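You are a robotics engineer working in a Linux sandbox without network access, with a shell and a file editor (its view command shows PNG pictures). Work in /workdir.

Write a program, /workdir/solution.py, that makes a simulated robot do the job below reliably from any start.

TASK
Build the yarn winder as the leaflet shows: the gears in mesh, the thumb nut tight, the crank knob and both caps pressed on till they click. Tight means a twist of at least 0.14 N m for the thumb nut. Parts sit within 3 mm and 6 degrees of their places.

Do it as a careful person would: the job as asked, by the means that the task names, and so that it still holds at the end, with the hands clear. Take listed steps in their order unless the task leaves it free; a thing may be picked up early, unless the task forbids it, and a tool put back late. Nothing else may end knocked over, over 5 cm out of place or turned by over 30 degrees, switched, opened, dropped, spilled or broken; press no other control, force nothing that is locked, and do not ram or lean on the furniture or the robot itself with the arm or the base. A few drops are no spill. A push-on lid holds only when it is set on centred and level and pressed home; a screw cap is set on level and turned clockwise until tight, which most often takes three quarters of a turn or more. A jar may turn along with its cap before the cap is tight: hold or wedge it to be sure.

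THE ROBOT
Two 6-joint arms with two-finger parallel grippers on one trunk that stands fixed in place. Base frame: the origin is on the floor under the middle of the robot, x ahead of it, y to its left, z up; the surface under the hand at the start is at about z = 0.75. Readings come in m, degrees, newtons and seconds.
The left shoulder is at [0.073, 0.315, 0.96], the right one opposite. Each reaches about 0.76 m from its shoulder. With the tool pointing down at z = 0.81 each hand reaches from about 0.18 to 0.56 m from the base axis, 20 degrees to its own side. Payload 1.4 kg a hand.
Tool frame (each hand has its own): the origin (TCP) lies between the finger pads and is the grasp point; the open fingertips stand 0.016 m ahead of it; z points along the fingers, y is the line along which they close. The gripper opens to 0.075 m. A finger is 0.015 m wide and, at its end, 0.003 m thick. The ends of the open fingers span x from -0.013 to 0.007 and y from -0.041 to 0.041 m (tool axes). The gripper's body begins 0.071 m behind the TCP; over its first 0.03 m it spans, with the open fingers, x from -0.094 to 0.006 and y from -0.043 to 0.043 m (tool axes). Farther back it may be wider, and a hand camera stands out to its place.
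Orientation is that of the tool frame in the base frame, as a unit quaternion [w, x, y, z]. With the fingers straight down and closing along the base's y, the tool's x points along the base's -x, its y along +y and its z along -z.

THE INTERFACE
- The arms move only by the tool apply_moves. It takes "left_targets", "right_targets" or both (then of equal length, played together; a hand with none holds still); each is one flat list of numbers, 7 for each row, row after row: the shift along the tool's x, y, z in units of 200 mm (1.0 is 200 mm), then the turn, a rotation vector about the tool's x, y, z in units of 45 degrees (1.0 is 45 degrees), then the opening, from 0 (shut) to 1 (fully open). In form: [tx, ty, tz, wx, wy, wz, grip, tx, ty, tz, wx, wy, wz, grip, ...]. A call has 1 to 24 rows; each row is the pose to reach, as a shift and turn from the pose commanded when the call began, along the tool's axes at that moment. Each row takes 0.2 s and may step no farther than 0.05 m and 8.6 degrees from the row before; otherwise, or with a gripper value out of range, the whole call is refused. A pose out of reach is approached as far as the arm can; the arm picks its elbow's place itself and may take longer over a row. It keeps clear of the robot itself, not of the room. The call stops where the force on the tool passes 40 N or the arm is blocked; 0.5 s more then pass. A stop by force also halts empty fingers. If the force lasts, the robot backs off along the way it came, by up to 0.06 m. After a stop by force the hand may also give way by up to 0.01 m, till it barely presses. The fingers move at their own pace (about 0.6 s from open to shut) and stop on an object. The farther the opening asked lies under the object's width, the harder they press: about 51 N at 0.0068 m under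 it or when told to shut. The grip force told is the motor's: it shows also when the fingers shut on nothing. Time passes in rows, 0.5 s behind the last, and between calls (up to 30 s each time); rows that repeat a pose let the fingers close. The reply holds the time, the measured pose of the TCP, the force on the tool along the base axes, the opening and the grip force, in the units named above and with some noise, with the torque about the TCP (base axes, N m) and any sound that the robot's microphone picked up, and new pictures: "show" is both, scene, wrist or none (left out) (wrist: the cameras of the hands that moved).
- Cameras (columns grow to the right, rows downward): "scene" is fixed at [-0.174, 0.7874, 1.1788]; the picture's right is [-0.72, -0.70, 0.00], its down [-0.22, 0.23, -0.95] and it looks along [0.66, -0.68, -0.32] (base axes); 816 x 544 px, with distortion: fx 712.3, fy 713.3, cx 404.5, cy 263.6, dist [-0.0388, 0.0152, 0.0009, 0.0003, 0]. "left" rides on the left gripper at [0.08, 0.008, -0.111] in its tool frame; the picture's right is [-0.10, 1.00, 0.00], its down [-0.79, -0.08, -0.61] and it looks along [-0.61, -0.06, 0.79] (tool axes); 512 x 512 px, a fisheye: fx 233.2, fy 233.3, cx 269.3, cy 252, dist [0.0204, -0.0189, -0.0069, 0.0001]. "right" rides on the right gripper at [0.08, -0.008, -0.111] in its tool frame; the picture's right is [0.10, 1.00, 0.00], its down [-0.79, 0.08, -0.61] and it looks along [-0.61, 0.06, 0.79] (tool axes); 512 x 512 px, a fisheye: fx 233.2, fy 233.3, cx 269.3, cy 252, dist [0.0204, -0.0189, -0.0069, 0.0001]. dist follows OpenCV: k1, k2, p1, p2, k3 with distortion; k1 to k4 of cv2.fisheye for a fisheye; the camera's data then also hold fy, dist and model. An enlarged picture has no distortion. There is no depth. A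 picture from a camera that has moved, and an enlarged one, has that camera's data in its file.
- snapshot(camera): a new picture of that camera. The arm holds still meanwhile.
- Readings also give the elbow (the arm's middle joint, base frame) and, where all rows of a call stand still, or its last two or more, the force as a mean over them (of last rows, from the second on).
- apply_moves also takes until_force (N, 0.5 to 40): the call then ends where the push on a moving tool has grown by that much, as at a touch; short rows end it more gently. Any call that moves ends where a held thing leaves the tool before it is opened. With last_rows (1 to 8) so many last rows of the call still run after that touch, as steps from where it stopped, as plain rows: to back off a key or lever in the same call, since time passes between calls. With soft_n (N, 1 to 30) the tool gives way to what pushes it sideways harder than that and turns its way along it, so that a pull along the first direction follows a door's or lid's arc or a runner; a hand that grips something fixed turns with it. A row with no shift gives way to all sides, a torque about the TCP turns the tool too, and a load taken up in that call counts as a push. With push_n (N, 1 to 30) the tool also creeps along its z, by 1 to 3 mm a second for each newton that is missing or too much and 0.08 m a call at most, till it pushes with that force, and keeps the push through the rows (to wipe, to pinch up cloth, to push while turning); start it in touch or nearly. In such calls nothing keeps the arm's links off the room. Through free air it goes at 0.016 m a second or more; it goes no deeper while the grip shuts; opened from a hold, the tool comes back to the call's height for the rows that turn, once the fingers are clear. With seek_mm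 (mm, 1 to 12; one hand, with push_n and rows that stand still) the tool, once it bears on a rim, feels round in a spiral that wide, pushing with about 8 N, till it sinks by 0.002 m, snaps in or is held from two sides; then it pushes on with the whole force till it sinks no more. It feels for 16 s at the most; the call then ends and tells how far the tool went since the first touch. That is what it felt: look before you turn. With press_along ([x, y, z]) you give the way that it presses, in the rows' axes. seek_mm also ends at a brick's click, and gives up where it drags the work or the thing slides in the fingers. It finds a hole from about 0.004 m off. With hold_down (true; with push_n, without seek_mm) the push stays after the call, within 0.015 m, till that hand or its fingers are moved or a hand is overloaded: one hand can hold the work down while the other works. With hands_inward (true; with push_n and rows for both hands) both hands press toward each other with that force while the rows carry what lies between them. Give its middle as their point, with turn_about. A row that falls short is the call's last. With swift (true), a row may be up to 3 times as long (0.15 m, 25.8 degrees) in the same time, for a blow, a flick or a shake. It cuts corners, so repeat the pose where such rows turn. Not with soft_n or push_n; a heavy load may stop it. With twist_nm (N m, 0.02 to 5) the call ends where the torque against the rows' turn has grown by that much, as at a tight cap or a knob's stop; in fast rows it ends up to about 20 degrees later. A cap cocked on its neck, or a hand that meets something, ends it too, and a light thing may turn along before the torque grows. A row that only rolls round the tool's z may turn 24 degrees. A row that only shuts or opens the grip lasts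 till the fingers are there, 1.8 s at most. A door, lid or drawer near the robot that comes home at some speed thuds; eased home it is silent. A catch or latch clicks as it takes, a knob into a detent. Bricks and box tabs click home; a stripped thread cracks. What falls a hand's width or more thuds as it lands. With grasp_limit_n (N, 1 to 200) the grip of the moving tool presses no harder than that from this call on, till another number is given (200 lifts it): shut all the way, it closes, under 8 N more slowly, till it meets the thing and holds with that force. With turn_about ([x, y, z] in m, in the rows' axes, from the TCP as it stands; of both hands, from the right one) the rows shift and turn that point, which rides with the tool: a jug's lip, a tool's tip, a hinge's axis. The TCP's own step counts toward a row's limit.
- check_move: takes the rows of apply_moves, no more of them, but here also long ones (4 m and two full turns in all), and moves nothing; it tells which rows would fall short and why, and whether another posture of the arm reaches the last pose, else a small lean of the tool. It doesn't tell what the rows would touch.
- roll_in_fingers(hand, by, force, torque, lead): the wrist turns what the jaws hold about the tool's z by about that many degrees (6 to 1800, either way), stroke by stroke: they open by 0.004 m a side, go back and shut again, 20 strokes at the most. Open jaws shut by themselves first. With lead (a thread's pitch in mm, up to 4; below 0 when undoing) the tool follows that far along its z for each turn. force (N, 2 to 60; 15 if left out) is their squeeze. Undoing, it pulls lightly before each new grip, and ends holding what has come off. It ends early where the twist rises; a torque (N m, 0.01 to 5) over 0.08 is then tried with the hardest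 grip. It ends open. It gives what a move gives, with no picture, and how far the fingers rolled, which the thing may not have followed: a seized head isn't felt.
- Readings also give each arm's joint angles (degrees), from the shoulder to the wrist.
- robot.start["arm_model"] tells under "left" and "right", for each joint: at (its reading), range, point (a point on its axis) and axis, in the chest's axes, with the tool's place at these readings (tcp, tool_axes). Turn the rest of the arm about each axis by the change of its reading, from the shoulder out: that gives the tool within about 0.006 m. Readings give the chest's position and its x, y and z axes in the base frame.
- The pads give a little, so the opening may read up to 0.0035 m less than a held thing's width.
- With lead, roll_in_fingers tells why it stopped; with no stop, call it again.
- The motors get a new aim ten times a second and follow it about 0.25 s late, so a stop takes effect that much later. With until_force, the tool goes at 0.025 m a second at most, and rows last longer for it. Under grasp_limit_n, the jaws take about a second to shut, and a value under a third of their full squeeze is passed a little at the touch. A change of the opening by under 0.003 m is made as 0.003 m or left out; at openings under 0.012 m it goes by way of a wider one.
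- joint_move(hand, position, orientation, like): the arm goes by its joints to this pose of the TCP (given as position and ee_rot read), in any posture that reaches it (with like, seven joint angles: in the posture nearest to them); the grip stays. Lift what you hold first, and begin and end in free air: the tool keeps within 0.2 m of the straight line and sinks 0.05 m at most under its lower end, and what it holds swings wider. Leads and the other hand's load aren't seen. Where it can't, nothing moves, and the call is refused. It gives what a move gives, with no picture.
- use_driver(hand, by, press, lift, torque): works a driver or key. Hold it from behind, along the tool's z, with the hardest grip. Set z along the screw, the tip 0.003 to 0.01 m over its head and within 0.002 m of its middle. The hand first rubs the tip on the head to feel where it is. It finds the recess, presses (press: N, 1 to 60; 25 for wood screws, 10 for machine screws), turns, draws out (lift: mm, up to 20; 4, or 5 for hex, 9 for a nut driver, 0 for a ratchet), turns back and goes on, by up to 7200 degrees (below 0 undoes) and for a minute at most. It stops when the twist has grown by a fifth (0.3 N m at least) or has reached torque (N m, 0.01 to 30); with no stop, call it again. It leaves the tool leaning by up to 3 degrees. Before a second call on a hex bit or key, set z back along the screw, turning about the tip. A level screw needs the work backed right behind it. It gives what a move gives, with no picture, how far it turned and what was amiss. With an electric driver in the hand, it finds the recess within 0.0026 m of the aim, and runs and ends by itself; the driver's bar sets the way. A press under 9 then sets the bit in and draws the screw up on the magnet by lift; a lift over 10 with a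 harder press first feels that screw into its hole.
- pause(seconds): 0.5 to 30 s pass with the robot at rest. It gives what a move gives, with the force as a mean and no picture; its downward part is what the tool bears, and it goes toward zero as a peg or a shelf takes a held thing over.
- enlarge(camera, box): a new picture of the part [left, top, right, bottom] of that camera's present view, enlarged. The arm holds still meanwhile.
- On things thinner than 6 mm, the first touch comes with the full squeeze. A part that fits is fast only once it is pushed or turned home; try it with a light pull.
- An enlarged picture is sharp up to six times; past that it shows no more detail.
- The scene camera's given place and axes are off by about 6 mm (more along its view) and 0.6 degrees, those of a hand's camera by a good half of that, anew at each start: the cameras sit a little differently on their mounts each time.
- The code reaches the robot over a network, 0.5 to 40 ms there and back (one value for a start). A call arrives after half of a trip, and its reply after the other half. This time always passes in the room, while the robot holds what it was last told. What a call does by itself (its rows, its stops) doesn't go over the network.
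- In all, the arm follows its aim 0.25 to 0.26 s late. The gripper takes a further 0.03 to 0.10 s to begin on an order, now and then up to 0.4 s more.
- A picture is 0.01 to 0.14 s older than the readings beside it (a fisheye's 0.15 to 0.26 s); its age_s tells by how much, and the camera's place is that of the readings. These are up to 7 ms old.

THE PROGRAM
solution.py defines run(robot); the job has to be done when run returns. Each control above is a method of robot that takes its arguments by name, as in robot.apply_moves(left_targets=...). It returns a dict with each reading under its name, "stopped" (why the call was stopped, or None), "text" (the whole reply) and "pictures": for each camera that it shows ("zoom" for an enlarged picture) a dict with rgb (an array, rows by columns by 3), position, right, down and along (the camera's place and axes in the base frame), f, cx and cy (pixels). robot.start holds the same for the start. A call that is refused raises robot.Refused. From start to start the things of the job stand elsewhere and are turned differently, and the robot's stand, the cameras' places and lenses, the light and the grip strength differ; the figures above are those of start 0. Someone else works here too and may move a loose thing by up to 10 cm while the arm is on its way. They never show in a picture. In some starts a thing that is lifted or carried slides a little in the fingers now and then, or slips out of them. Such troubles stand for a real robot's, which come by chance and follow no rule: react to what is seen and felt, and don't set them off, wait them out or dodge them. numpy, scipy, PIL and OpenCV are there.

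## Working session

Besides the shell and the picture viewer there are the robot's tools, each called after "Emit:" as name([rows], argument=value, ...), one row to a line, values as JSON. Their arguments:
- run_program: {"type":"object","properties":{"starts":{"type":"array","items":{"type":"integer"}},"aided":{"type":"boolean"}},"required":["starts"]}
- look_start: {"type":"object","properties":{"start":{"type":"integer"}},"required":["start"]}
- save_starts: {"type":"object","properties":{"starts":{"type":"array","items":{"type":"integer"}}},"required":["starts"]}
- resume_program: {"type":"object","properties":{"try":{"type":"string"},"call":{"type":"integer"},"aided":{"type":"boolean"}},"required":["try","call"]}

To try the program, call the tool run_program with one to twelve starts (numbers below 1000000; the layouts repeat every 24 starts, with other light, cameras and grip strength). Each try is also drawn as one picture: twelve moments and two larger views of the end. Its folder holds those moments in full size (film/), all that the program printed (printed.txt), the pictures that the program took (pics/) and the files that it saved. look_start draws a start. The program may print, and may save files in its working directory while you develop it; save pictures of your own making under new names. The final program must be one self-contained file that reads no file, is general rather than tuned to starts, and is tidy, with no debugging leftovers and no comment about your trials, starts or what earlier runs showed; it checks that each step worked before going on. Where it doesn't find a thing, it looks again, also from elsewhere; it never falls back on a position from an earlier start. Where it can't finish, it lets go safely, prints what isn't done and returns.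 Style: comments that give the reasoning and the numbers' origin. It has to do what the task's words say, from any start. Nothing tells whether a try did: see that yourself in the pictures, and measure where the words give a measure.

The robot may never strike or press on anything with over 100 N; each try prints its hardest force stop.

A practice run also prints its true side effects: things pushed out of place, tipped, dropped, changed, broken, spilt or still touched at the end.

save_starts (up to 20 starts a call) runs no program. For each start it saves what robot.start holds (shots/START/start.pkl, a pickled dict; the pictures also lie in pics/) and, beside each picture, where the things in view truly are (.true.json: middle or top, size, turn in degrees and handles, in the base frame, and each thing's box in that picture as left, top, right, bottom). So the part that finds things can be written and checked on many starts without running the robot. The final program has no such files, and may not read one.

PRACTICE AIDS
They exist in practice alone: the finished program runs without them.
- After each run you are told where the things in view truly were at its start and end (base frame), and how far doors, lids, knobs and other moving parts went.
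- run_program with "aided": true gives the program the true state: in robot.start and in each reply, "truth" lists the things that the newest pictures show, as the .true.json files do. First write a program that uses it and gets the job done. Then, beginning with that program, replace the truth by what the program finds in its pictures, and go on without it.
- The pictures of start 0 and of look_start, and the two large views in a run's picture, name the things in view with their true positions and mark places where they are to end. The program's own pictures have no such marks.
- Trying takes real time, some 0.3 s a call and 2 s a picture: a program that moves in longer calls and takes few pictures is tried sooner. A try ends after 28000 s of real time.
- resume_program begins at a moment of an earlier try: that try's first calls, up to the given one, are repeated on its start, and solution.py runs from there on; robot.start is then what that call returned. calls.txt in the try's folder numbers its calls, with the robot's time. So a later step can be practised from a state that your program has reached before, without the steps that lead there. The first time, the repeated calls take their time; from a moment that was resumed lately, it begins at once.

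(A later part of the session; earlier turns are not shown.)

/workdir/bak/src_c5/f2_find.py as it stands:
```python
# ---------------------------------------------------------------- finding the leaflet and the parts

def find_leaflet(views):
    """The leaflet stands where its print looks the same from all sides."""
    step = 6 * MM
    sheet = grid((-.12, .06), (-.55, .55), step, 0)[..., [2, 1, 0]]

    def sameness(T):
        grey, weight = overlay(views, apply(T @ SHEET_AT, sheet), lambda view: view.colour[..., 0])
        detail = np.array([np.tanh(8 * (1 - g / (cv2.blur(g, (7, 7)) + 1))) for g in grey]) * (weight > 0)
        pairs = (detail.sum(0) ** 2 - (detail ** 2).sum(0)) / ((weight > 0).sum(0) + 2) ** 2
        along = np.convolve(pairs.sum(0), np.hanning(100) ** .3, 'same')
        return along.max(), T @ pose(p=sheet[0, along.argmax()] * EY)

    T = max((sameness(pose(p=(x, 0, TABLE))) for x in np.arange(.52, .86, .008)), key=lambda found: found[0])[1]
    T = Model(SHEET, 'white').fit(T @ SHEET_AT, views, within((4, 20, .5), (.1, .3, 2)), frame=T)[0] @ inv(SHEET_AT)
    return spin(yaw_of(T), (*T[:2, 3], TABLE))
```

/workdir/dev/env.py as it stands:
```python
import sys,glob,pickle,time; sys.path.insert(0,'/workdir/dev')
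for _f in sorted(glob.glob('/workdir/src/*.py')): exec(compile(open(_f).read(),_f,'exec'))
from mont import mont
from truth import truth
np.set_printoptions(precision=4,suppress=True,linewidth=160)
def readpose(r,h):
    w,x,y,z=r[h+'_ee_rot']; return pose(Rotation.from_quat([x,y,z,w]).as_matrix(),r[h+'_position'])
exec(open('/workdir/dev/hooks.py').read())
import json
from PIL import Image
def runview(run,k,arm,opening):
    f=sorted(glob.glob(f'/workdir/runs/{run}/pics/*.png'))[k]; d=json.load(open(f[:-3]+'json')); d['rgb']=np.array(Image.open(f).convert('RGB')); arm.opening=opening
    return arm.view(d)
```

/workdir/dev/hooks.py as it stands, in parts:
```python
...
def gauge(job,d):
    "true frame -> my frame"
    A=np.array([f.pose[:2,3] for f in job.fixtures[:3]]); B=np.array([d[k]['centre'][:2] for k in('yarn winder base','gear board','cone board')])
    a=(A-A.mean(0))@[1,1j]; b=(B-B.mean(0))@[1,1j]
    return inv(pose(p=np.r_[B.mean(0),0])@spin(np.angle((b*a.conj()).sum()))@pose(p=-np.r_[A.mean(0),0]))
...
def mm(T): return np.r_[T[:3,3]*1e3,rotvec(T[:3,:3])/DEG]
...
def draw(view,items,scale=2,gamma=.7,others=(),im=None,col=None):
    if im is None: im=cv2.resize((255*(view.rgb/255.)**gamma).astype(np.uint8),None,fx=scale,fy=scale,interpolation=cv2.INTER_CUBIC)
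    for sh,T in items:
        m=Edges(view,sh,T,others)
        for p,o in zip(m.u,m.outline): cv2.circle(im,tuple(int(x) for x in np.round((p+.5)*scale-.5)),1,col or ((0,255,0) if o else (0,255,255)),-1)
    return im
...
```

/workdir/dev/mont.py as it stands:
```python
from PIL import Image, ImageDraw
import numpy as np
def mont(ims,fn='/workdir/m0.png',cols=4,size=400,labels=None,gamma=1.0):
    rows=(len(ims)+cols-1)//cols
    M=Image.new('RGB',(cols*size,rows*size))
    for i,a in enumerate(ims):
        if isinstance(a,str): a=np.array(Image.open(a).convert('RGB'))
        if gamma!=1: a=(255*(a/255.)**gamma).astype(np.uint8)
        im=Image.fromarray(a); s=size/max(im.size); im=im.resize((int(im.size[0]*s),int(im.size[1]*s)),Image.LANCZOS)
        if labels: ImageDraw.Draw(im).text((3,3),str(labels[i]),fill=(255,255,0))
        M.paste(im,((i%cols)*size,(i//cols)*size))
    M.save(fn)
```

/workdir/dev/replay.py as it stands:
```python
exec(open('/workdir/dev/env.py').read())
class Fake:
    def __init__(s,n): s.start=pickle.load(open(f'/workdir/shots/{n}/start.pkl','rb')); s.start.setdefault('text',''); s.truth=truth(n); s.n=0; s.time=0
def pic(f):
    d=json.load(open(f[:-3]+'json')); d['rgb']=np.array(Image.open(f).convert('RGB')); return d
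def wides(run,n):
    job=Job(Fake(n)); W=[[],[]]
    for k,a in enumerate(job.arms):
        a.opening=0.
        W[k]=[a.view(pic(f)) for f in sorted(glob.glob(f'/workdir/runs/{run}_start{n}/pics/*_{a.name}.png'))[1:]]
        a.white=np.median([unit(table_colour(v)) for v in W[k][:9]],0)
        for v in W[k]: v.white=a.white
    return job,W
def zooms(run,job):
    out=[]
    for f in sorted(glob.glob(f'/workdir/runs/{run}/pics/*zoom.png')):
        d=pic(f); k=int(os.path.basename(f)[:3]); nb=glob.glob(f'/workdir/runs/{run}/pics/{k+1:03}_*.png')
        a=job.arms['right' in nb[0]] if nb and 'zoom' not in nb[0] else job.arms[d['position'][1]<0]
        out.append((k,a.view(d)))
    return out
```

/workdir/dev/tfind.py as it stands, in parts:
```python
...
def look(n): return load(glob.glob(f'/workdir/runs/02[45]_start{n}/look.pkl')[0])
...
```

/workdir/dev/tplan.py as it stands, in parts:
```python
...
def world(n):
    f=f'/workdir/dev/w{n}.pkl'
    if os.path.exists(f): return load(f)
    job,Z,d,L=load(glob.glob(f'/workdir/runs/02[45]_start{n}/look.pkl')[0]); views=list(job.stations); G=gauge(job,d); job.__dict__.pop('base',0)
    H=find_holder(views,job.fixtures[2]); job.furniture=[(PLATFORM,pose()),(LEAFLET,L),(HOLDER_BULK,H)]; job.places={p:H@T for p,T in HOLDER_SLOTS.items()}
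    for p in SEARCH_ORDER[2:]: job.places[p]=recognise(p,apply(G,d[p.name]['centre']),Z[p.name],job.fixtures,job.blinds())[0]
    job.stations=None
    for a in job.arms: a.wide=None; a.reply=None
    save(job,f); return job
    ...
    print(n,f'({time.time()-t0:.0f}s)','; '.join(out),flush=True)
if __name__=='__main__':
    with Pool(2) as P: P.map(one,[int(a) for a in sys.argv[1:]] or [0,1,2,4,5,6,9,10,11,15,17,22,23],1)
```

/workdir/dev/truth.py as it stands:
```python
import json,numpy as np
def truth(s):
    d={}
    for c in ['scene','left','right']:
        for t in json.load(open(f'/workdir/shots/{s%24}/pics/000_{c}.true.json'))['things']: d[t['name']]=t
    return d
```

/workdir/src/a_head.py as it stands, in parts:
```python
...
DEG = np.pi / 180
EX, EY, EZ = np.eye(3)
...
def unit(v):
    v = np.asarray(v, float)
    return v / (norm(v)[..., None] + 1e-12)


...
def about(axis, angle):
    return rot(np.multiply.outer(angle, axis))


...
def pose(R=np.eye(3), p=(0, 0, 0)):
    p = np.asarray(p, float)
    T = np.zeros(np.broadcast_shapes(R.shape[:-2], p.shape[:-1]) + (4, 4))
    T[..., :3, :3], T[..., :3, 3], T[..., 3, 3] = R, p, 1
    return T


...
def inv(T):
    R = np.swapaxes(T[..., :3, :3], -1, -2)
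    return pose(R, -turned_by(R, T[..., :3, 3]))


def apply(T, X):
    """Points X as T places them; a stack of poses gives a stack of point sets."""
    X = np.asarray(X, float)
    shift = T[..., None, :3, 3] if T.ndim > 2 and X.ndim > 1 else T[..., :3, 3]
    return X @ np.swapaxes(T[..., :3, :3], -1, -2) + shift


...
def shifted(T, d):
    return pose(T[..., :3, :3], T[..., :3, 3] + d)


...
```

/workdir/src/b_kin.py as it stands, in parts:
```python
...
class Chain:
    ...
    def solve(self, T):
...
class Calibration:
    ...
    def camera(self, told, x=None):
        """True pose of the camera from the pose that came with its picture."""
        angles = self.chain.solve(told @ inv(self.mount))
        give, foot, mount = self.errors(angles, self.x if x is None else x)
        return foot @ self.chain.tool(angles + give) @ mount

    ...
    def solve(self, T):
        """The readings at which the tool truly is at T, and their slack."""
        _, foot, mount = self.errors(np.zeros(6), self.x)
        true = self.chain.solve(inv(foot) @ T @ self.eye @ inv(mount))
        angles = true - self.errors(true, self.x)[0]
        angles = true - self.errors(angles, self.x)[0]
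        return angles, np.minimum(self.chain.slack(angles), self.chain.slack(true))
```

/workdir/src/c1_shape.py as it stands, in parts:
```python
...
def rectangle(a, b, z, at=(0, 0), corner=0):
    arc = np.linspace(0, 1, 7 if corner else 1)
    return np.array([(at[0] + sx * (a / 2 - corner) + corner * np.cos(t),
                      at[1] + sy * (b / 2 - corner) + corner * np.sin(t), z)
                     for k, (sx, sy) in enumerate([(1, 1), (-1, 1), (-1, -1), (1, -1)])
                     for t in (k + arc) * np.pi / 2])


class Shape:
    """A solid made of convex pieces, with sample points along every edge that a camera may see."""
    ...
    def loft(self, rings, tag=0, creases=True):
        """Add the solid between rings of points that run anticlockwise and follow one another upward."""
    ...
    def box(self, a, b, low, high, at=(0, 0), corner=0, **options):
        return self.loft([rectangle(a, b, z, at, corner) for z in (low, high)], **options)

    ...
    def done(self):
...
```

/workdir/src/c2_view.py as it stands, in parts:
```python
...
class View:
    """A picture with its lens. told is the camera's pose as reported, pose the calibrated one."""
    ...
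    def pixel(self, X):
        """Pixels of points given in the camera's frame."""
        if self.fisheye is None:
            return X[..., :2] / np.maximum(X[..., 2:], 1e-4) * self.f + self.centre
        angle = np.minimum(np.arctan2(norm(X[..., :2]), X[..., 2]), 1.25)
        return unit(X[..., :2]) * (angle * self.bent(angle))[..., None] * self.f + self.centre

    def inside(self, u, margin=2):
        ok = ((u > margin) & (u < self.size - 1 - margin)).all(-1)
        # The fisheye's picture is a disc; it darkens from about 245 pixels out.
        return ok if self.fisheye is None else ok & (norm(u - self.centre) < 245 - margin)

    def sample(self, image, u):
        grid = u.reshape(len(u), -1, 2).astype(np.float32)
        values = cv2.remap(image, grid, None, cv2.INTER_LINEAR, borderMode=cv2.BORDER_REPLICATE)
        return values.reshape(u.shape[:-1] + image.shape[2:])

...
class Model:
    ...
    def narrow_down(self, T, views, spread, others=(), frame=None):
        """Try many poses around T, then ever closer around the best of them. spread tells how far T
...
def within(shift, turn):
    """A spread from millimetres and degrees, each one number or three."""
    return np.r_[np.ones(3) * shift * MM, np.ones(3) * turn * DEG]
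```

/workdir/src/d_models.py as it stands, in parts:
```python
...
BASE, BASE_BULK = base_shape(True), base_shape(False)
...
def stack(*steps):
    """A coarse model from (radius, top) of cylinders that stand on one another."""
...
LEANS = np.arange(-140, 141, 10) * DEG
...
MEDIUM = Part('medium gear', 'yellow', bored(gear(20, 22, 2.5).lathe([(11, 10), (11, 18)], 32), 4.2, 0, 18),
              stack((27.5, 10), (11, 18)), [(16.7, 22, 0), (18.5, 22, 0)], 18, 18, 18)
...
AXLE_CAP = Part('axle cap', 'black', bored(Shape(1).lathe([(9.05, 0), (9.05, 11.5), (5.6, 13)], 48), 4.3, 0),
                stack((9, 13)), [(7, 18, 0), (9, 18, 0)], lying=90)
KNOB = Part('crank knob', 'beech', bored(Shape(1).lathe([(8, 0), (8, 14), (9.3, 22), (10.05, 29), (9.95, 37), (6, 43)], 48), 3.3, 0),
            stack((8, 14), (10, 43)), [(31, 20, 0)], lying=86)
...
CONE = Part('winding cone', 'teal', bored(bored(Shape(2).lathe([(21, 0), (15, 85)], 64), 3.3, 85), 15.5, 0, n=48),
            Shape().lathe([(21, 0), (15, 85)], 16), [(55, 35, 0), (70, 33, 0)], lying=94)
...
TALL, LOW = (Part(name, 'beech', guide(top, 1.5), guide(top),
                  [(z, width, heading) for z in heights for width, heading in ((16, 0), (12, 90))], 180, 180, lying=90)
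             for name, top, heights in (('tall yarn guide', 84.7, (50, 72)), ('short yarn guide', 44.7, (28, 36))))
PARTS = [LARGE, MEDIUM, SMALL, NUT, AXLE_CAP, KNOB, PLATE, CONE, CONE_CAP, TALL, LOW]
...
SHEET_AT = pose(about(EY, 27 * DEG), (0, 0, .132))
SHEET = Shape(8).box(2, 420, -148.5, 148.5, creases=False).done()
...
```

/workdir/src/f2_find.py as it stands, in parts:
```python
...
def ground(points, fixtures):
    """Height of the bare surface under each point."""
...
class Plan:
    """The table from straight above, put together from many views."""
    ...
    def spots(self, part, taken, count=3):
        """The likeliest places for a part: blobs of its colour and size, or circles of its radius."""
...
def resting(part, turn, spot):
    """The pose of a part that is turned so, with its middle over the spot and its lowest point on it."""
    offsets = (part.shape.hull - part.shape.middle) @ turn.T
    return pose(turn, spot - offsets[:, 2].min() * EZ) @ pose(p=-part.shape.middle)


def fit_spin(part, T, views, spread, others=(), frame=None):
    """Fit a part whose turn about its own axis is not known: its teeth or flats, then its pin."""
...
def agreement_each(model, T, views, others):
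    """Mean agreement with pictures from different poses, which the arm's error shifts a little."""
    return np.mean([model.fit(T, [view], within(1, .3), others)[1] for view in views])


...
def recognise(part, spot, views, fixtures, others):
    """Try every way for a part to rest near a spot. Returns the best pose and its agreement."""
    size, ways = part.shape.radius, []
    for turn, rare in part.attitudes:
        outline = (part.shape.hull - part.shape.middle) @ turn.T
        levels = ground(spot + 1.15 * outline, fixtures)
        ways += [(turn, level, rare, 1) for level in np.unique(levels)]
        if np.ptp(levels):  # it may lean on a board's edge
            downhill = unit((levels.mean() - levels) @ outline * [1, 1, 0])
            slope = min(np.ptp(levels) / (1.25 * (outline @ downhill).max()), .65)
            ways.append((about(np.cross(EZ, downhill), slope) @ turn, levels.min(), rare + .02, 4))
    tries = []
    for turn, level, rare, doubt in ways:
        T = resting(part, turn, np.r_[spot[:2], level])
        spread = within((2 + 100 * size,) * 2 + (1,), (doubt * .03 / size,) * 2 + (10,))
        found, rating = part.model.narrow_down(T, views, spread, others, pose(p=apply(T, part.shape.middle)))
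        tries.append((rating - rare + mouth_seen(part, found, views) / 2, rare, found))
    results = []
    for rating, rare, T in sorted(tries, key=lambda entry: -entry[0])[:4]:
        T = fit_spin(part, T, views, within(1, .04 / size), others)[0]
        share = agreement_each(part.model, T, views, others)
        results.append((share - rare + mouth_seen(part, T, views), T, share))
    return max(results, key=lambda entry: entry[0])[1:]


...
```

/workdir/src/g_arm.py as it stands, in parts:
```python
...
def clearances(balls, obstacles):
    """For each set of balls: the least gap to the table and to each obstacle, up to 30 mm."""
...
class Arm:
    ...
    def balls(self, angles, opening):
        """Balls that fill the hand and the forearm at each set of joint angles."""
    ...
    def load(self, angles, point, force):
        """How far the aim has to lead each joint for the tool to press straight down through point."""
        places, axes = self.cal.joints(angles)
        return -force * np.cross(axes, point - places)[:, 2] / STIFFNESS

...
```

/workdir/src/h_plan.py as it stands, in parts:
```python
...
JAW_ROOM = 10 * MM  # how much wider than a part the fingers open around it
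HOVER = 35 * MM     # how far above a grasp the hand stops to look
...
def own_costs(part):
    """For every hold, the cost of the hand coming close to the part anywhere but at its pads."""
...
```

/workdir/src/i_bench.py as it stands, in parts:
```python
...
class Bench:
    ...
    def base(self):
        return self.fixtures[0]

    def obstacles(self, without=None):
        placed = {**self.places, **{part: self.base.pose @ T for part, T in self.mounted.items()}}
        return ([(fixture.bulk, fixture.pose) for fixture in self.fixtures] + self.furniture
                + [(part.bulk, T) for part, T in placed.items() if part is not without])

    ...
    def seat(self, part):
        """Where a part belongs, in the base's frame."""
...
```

View /workdir/m0.png

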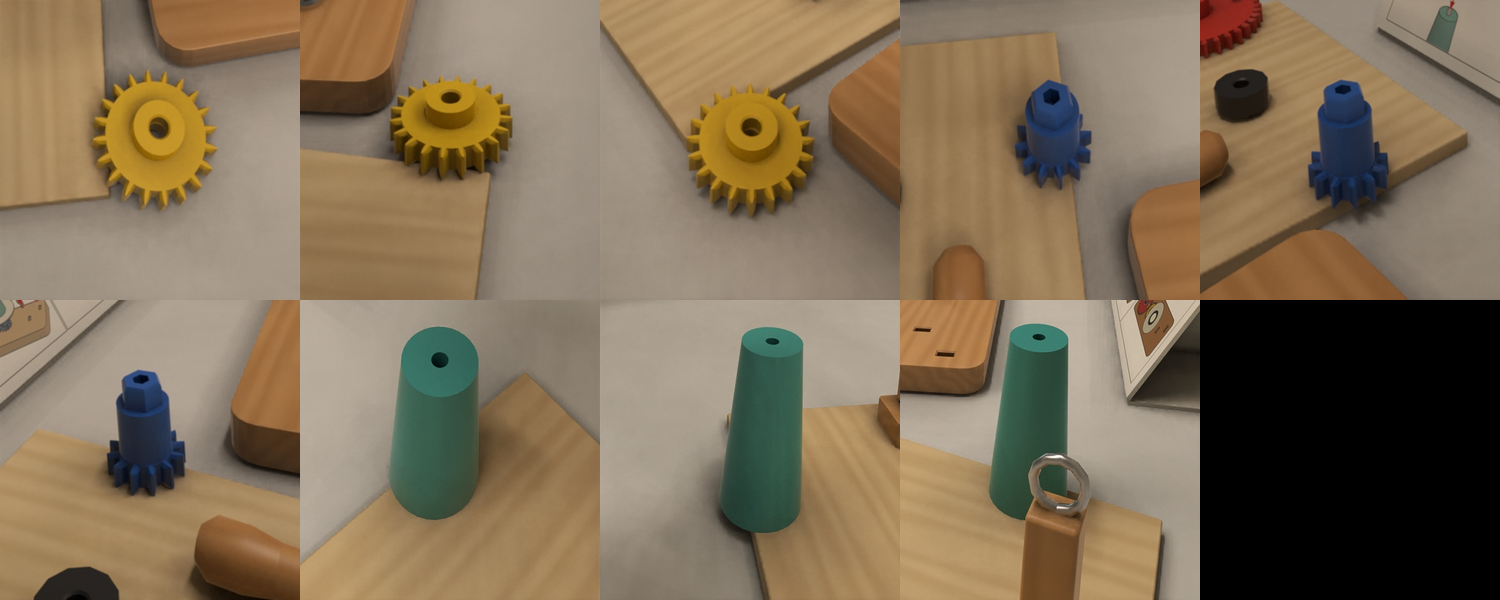

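```bash
cd /workdir && cat > dev/t.py <<'EOF'
exec(open('/workdir/dev/replay.py').read())
job,W=wides('027',12); job,Z=load('/tmp/z12.pkl'); fx=job.fixtures
views=[]
for a,w in zip(job.arms,W):
    for v in w[:9]: v.pose=a.cal.camera(v.told); views.append(v)
plan=Plan(views,fx,[(BASE_BULK,fx[0].pose)])
sp=list(plan.spots(MEDIUM,[])); print(sp, apply(gauge(job,truth(12)),truth(12)['medium gear']['centre']) if 0 else '')
V=[v for _,v in Z[11:14]]; part=MEDIUM; spot=sp[0]; size=part.shape.radius
outline=(part.shape.hull-part.shape.middle); levels=ground(spot+1.15*outline,fx); print(np.unique(levels,return_counts=True))
downhill = unit((levels.mean() - levels) @ outline * [1, 1, 0]); slope = min(np.ptp(levels) / (1.25 * (outline @ downhill).max()), .65); print(downhill,slope/DEG)
for sl,doubt in((0,1),(0,4),(slope,4),(10*DEG,4)):
    T=resting(part,about(np.cross(EZ, downhill), sl),np.r_[spot[:2],levels.min()])
    spread = within((2 + 100 * size,) * 2 + (1,), (doubt * .03 / size,) * 2 + (10,))
    f,r=part.model.narrow_down(T,V,spread,[],pose(p=apply(T,part.shape.middle)))
    F=fit_spin(part,f,V,within(1,.04/size),[])[0]
    print(sl/DEG,doubt,r,f[:3,2],F[:3,2],F[:3,3],agreement_each(part.model,F,V,[]))
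EOF
export OMP_NUM_THREADS=1; python3 dev/t.py
```

```text
[array([0.31, 0.27, 0.76])] 
(array([0.75, 0.76, 0.77]), array([648, 204,  12]))
[-0.2  -0.98  0.  ] 32.42107759610199
0.0 1 0.6186318 [0.   0.01 1.  ] [0. 0. 1.] [0.31 0.27 0.75] 0.35579447525569646
0.0 4 0.62349355 [-0.07 -0.06  1.  ] [-0.07 -0.07  1.  ] [0.31 0.27 0.75] 0.38902860513643506
32.42107759610199 4 0.44551933 [-0.09 -0.56  0.83] [-0.09 -0.55  0.83] [0.31 0.27 0.76] 0.1258025153180217
10.0 4 0.864352 [-0.02 -0.19  0.98] [-0.01 -0.18  0.98] [0.31 0.27 0.75] 0.770423879523985
```

```bash
cd /workdir && python3 - <<'EOF'
s=open('src/f2_find.py').read()
old=s[s.index("        if np.ptp(levels):  # it may lean"):s.index("    tries = []\n    for turn, level")]
new='''        for step, span in itertools.product(np.unique(levels)[1:], (1.25, 1.9)):  # it may lean on an edge
            downhill = -unit(outline[levels == step].mean(0) * [1, 1, 0])
            slope = (step - levels.min()) / (span * (outline @ downhill).max() + 1e-9)
            if 0 < slope < .75:
                ways.append((about(np.cross(EZ, downhill), slope) @ turn, levels.min(), rare + .02, 4))
'''
s=s.replace(old,new)
s=s.replace('''        T = fit_spin(part, T, views, within(1, .04 / size), others)[0]
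''','''        T = part.model.narrow_down(T, views, within(1.5, .1 / size), others)[0]
        T = fit_spin(part, T, views, within(1, .04 / size), others)[0]
''')
open('src/f2_find.py','w').write(s)
EOF
cat > dev/t.py <<'EOF'
exec(open('/workdir/dev/env.py').read())
job,Z,d,L=load(glob.glob('/workdir/runs/02[45]_start0/look.pkl')[0]); G=gauge(job,d)
for k in d:
    if 'leaf' in k: print(d[k]); print(apply(inv(L),apply(G,d[k]['centre']))*1e3)
S=Shape(4).loft([rectangle(190, 430, -2, (23, 0)), rectangle(52, 430, 270, (92, 0))]).done()
ims=[draw(v,[(SHEET,L@SHEET_AT)],1,col=(255,0,0),im=draw(v,[(S,L)],1))[::-1,::-1] for v in Z['winding cone']]
w=load('dev/w0.pkl'); print(mm(inv(L)@w.places[CONE]), apply(inv(L)@w.places[CONE],CONE.shape.hull).max(0)*1e3)
mont(ims,cols=3,size=500)
EOF
export OMP_NUM_THREADS=1; python3 dev/t.py
```

```text
{'name': 'yarn winder leaflet', 'centre': [0.722, 0.105, 0.883], 'size': [0.42, 0.193, 0.265], 'yaw': -88.0, 'tilt': 0, 'foot_top_z': [0.75, 1.015]}
[ 23.61   0.52 133.  ]
[ -87.6  -161.7    19.6   -70.69   72.89   65.94] [-66.61 -75.82  40.56]
```

View /workdir/m0.png

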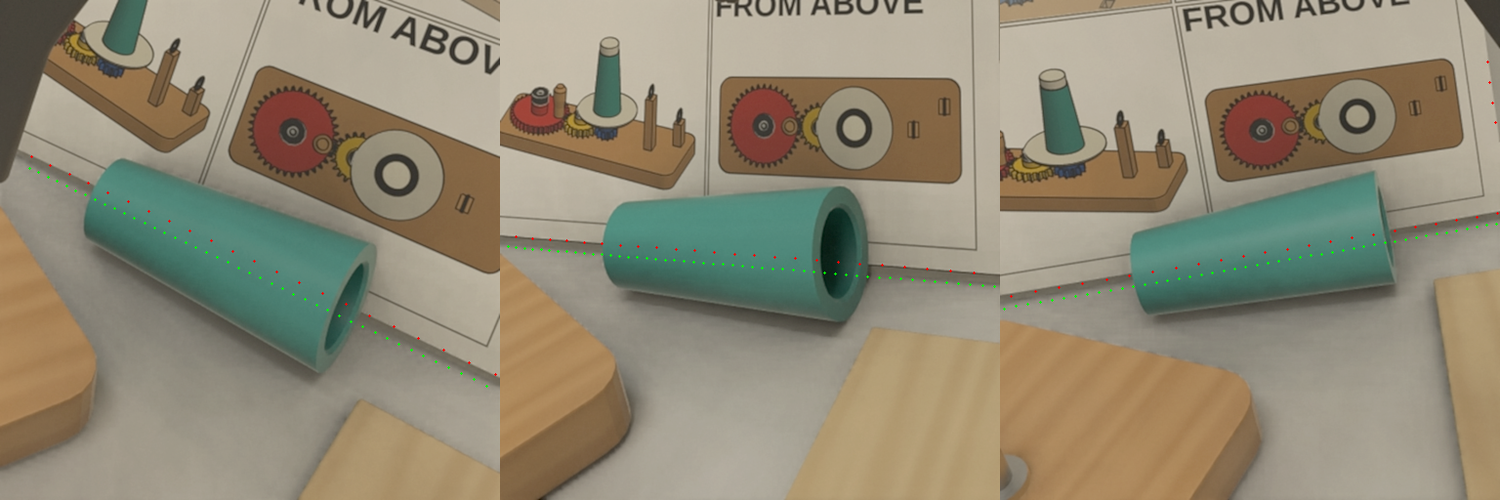

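```bash
cd /workdir && cat > dev/tdiag.py <<'EOF'
exec(open('/workdir/dev/env.py').read())
NM={id(v):k for k,v in globals().items() if isinstance(v,Shape)}; NM.update({id(p.bulk):p.name for p in PARTS})
def diag(n,p,seat=False):
    job=load(f'/workdir/dev/w{n}.pkl')
    for q in PARTS[:PARTS.index(p)]: job.mounted[q]=job.seat(q); del job.places[q]
    T=job.base.pose@job.seat(p) if seat else job.places[p]; ob=job.obstacles(p); rows=[]; own=own_costs(p)
    print(n,p.name,'at',T[:3,3].round(3),'axis',T[:3,2],'x',T[:3,0])
    for a in job.arms:
        for g in range(len(p.widths)):
            tools=(T@p.holds[g]).reshape(-1,4,4); ang,sl=a.cal.solve(tools); sl2=a.cal.solve(shifted(tools,HOVER*EZ))[1]
            ok=np.flatnonzero((sl>-6*DEG)&(tools[:,2,2]<.3)&(abs(tools[:,2,1])<.8)&np.isfinite(own[g].ravel()))
            if not len(ok): continue
            B=a.balls(ang[ok],p.widths[g]+JAW_ROOM); G=np.array([clearances(B,[o])[:,-1] if clearances(B,[o]).shape[1]>1 else np.full(len(B),.03) for o in ob]+[clearances(B,[])[:,0]]).T
            for i,k in enumerate(ok):
                rows.append((min(G[i].min()*1e3,min(sl[k],sl2[k])/DEG),f"{a.name[0]} g{g} lean{LEANS[k//len(p.spins)]/DEG:.0f} h{p.spins[k%len(p.spins)]/DEG:.0f} tilt{np.arccos(-tools[k,2,2])/DEG:.0f} side{np.arcsin(tools[k,2,1])/DEG:.0f} slack {sl[k]/DEG:.1f}/{sl2[k]/DEG:.1f} gap {G[i].min()*1e3:.1f} {([NM[id(o[0])] for o in ob]+['table'])[G[i].argmin()]}"))
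    for r in sorted(rows,reverse=True)[:4]: print('    ',r[1])
if __name__=='__main__':
  for a in [(0,CONE),(9,KNOB),(22,KNOB),(17,AXLE_CAP),(23,AXLE_CAP),(9,LOW,1),(11,TALL,1),(11,LOW,1)]: diag(*a)
EOF
export OMP_NUM_THREADS=1; python3 dev/tdiag.py
```

```text
0 winding cone at [ 0.62 -0.07  0.77] axis [ 0.01  1.   -0.07] x [ 0.   -0.07 -1.  ]
     r g0 lean-90 h150 tilt30 side30 slack -0.4/-0.4 gap -1.0 table
     r g0 lean-100 h150 tilt31 side30 slack 3.3/3.3 gap -1.2 table
     r g1 lean-100 h150 tilt31 side30 slack 2.0/2.1 gap -1.7 table
     r g1 lean-90 h150 tilt30 side30 slack -1.7/-1.7 gap -1.5 table
9 crank knob at [0.49 0.28 0.76] axis [ 0.94 -0.34  0.06] x [ 0.06 -0.02 -1.  ]
     l g0 lean110 h0 tilt23 side0 slack 33.0/31.9 gap 0.1 BOARD_BULK
     l g0 lean100 h0 tilt13 side0 slack 25.0/23.7 gap 0.0 BOARD_BULK
     l g0 lean90 h0 tilt3 side0 slack 14.6/13.0 gap -0.0 BOARD_BULK
     l g0 lean120 h0 tilt33 side0 slack 39.7/38.9 gap -0.8 BOARD_BULK
22 crank knob at [0.54 0.17 0.76] axis [ 0.72 -0.69  0.05] x [ 0.01 -0.06 -1.  ]
     l g0 lean110 h345 tilt28 side-17 slack 4.7/1.9 gap -2.1 table
     l g0 lean130 h0 tilt43 side-2 slack 32.8/32.2 gap -2.3 BASE_BULK
     l g0 lean120 h345 tilt36 side-17 slack 18.4/17.3 gap -2.4 table
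     l g0 lean130 h345 tilt45 side-17 slack 27.0/26.4 gap -2.6 table
17 axle cap at [0.37 0.37 0.76] axis [ 0.04 -1.    0.01] x [-0.01 -0.01 -1.  ]
     l g1 lean-90 h180 tilt1 side0 slack 43.8/43.8 gap 0.7 table
     l g0 lean90 h0 tilt1 side-0 slack 25.2/25.2 gap 0.7 table
     l g0 lean-90 h180 tilt1 side0 slack 44.1/44.1 gap 0.7 table
     l g1 lean90 h0 tilt1 side-0 slack 25.6/25.6 gap 0.4 BOARD_BULK
23 axle cap at [0.45 0.38 0.76] axis [ 0.01  0.02 -1.  ] x [-1.   -0.05 -0.01]
     l g0 lean-140 h300 tilt41 side-0 slack 42.7/42.7 gap -2.1 table
     l g0 lean-140 h315 tilt41 side0 slack 47.4/48.8 gap -2.1 table
     l g0 lean-140 h285 tilt41 side-0 slack 38.2/38.2 gap -2.2 table
     l g0 lean-140 h330 tilt41 side0 slack 42.6/43.8 gap -2.2 table
9 short yarn guide at [0.58 0.06 0.76] axis [0. 0. 1.] x [ 0.92 -0.39  0.  ]
     r g3 lean60 h0 tilt60 side0 slack 23.6/23.1 gap -3.0 tall yarn guide
     r g3 lean50 h0 tilt50 side0 slack 16.5/15.3 gap -5.5 tall yarn guide
     r g1 lean50 h0 tilt50 side0 slack 16.7/15.7 gap -5.5 tall yarn guide
     r g1 lean60 h0 tilt60 side0 slack 23.6/23.3 gap -5.5 tall yarn guide
11 tall yarn guide at [0.21 0.12 0.76] axis [0. 0. 1.] x [-0.98 -0.18  0.  ]
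     r g2 lean10 h180 tilt10 side0 slack 22.7/20.0 gap -2.6 cone cap
     l g2 lean10 h180 tilt10 side0 slack 39.2/38.2 gap -2.6 cone cap
     r g3 lean70 h180 tilt70 side0 slack 36.6/36.5 gap -3.0 PLATFORM
     l g1 lean-50 h0 tilt50 side0 slack 1.3/-3.5 gap -2.5 PLATFORM
11 short yarn guide at [0.18 0.09 0.76] axis [0. 0. 1.] x [-0.98 -0.18  0.  ]
     r g2 lean0 h180 tilt0 side0 slack 28.0/26.3 gap -11.5 tall yarn guide
     l g2 lean0 h180 tilt0 side0 slack 40.4/43.1 gap -11.5 tall yarn guide
     r g0 lean0 h180 tilt0 side0 slack 28.3/26.8 gap -18.0 PLATFORM
     l g0 lean0 h180 tilt0 side0 slack 39.6/43.3 gap -18.0 PLATFORM
```

```bash
cd /workdir && cat > dev/t.py <<'EOF'
exec(open('/workdir/dev/env.py').read())
job,Z,d,L=load(glob.glob('/workdir/runs/02[45]_start11/look.pkl')[0])
S=Shape(10).box(400, 900, 700, 905, (-25, 0)).done()
vs=list(job.stations); 
sc=Image.open('shots/11/pics/000_scene.png'); dd=json.load(open('shots/11/pics/000_scene.json')); dd['rgb']=np.array(sc.convert('RGB')); v=View(dd)
ims=[draw(v,[(S,pose())],1)]+[draw(vs[k],[(S,pose())],1)[::-1,::-1] for k in (3,7)]
mont(ims,cols=3,size=560)
EOF
export OMP_NUM_THREADS=1; python3 dev/t.py
```

```text
(no output)
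```

View /workdir/m0.png

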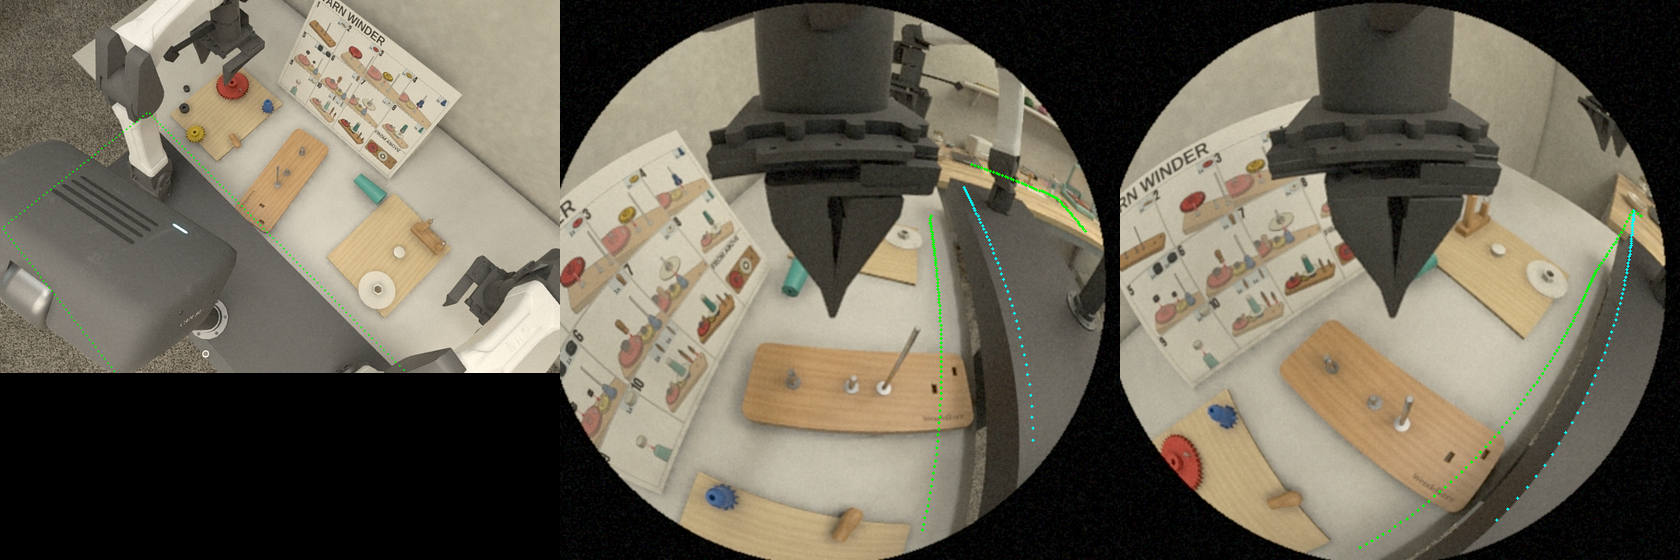

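```bash
cd /workdir && cat > dev/t.py <<'EOF'
exec(open('/workdir/dev/env.py').read())
ims=[]
for n in (11,0,5):
    job,Z,d,L=load(glob.glob(f'/workdir/runs/02[45]_start{n}/look.pkl')[0]); vs=list(job.stations)
    xs=np.arange(.08,.22,.001); zs=np.arange(.72,.95,.001); ys=np.arange(-.3,.31,.02)
    P=np.stack(np.meshgrid(xs,zs,ys,indexing='ij'),-1)[...,[0,2,1]]; tot=0; cnt=0
    for v in vs:
        g=np.log(v.colour[...,0]+8); G=np.hypot(cv2.Sobel(g,cv2.CV_32F,1,0),cv2.Sobel(g,cv2.CV_32F,0,1)).clip(0,.5)
        X=apply(inv(v.pose),P.reshape(-1,3)); u=v.pixel(X); ok=v.inside(u,15)
        val=v.sample(G,u.reshape(len(xs),-1,2)).reshape(P.shape[:3]); ok=ok.reshape(P.shape[:3]); tot=tot+(val*ok).sum(2); cnt=cnt+ok.sum(2)
    S=(tot/(cnt+20)).astype(np.float32); pk=(S==cv2.dilate(S,np.ones((15,15))))
    print(n,gauge(job,d)[:2,3],sorted([(round(float(S[i,j]),2),round(float(xs[i]),3),round(float(zs[j]),3)) for i,j in zip(*np.nonzero(pk))])[::-1][:5])
    ims.append(np.dstack([(S/S.max()*255).astype(np.uint8).T[::-1]]*3))
mont(ims,cols=3,size=300)
EOF
export OMP_NUM_THREADS=1; python3 dev/t.py
```

```text
11 [-0.01  0.  ] [(0.39, 0.162, 0.76), (0.39, 0.158, 0.75), (0.38, 0.13, 0.733), (0.37, 0.176, 0.809), (0.37, 0.154, 0.797)]
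0 [ 0.01 -0.  ] [(0.39, 0.17, 0.795), (0.33, 0.167, 0.854), (0.32, 0.208, 0.904), (0.32, 0.156, 0.754), (0.32, 0.151, 0.739)]
5 [ 0. -0.] [(0.38, 0.163, 0.792), (0.34, 0.216, 0.876), (0.33, 0.205, 0.858), (0.33, 0.195, 0.843), (0.33, 0.189, 0.833)]
```

View /workdir/m0.png

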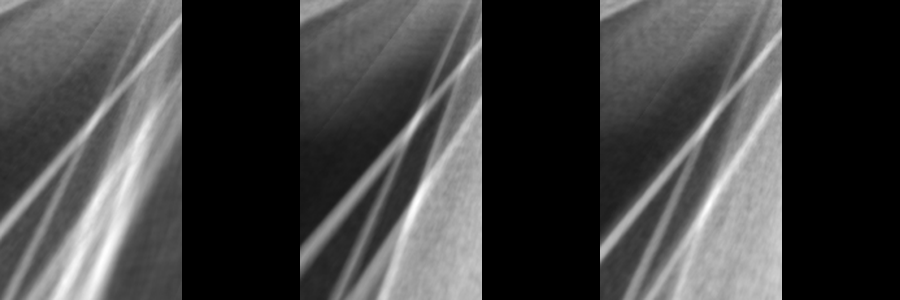

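```bash
cd /workdir && cat > dev/t.py <<'EOF'
exec(open('/workdir/dev/env.py').read())
ims=[]
for n in [0,1,2,4,5,6,9,10,11,15,17,22,23]:
    w=load(f'dev/w{n}.pkl'); d=truth(n)
    print(n,np.array([(apply(w.places[p],p.shape.hull)[:,2].min()-d[p.name]['foot_top_z'][0])*1e3 if p.name in d else 9 for p in PARTS]).round(1))
for n,nm in ((22,'crank knob'),(9,'crank knob'),(17,'axle cap'),(23,'axle cap')):
    job,Z,d,L=load(glob.glob(f'/workdir/runs/02[45]_start{n}/look.pkl')[0]); ims.append(Z[nm][0].rgb[::-1,::-1])
mont(ims,cols=4,size=300)
EOF
export OMP_NUM_THREADS=1; python3 dev/t.py
```

```text
0 [-1.8 -0.4 -2.3 -1.  -1.7  0.3 -1.1  7.6 -0.4 -1.  -1. ]
1 [-2.8 -0.4 -1.6 -2.5 -1.7  0.9 -1.8 -1.  -0.5 -1.  -1. ]
2 [-1.7 -0.9 -1.2 -0.5 -1.9 -0.4 -1.2 -1.  -1.  -1.  -1. ]
4 [-1.2 -1.  -0.6 -2.1  0.1  4.3  1.6  7.2  0.3 -1.  -1. ]
5 [-2.5 -1.  -3.1  5.  -2.6  0.  -0.4 -0.8 -1.3 -1.  -1. ]
6 [-1.7 -1.7 -2.4 -1.4 -1.   3.5 -0.3 -1.  -0.4 -1.  -1. ]
9 [-1.8 -2.3 -0.8  4.7 -2.5  1.9 -1.   9.4 -0.3 -1.  -1. ]
10 [-1.1  1.5 -1.8 -0.9 -0.3 -0.3 -1.7 -2.7 -1.9 -1.  -1. ]
11 [-1.7 -0.8 -0.8 -0.6 -2.5 -0.1 -1.  12.3 -0.7 -1.  -1. ]
15 [-1.2 -1.7 -1.7  5.9 -2.1 -1.5 -0.7 -1.1 -1.8 -1.  -1. ]
17 [ 0.7 -1.1 -1.2 -1.4 -0.1  3.2 -2.2  6.8  0.5 -1.  -1. ]
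22 [-1.2 -1.6 -2.4 -1.9  0.2  4.  -1.3 13.6 -0.9 -1.  -1. ]
23 [-0.4 -0.5 -1.2 -2.4 -0.9  0.8 -1.7 -1.8 -1.6 -1.  -1. ]
```

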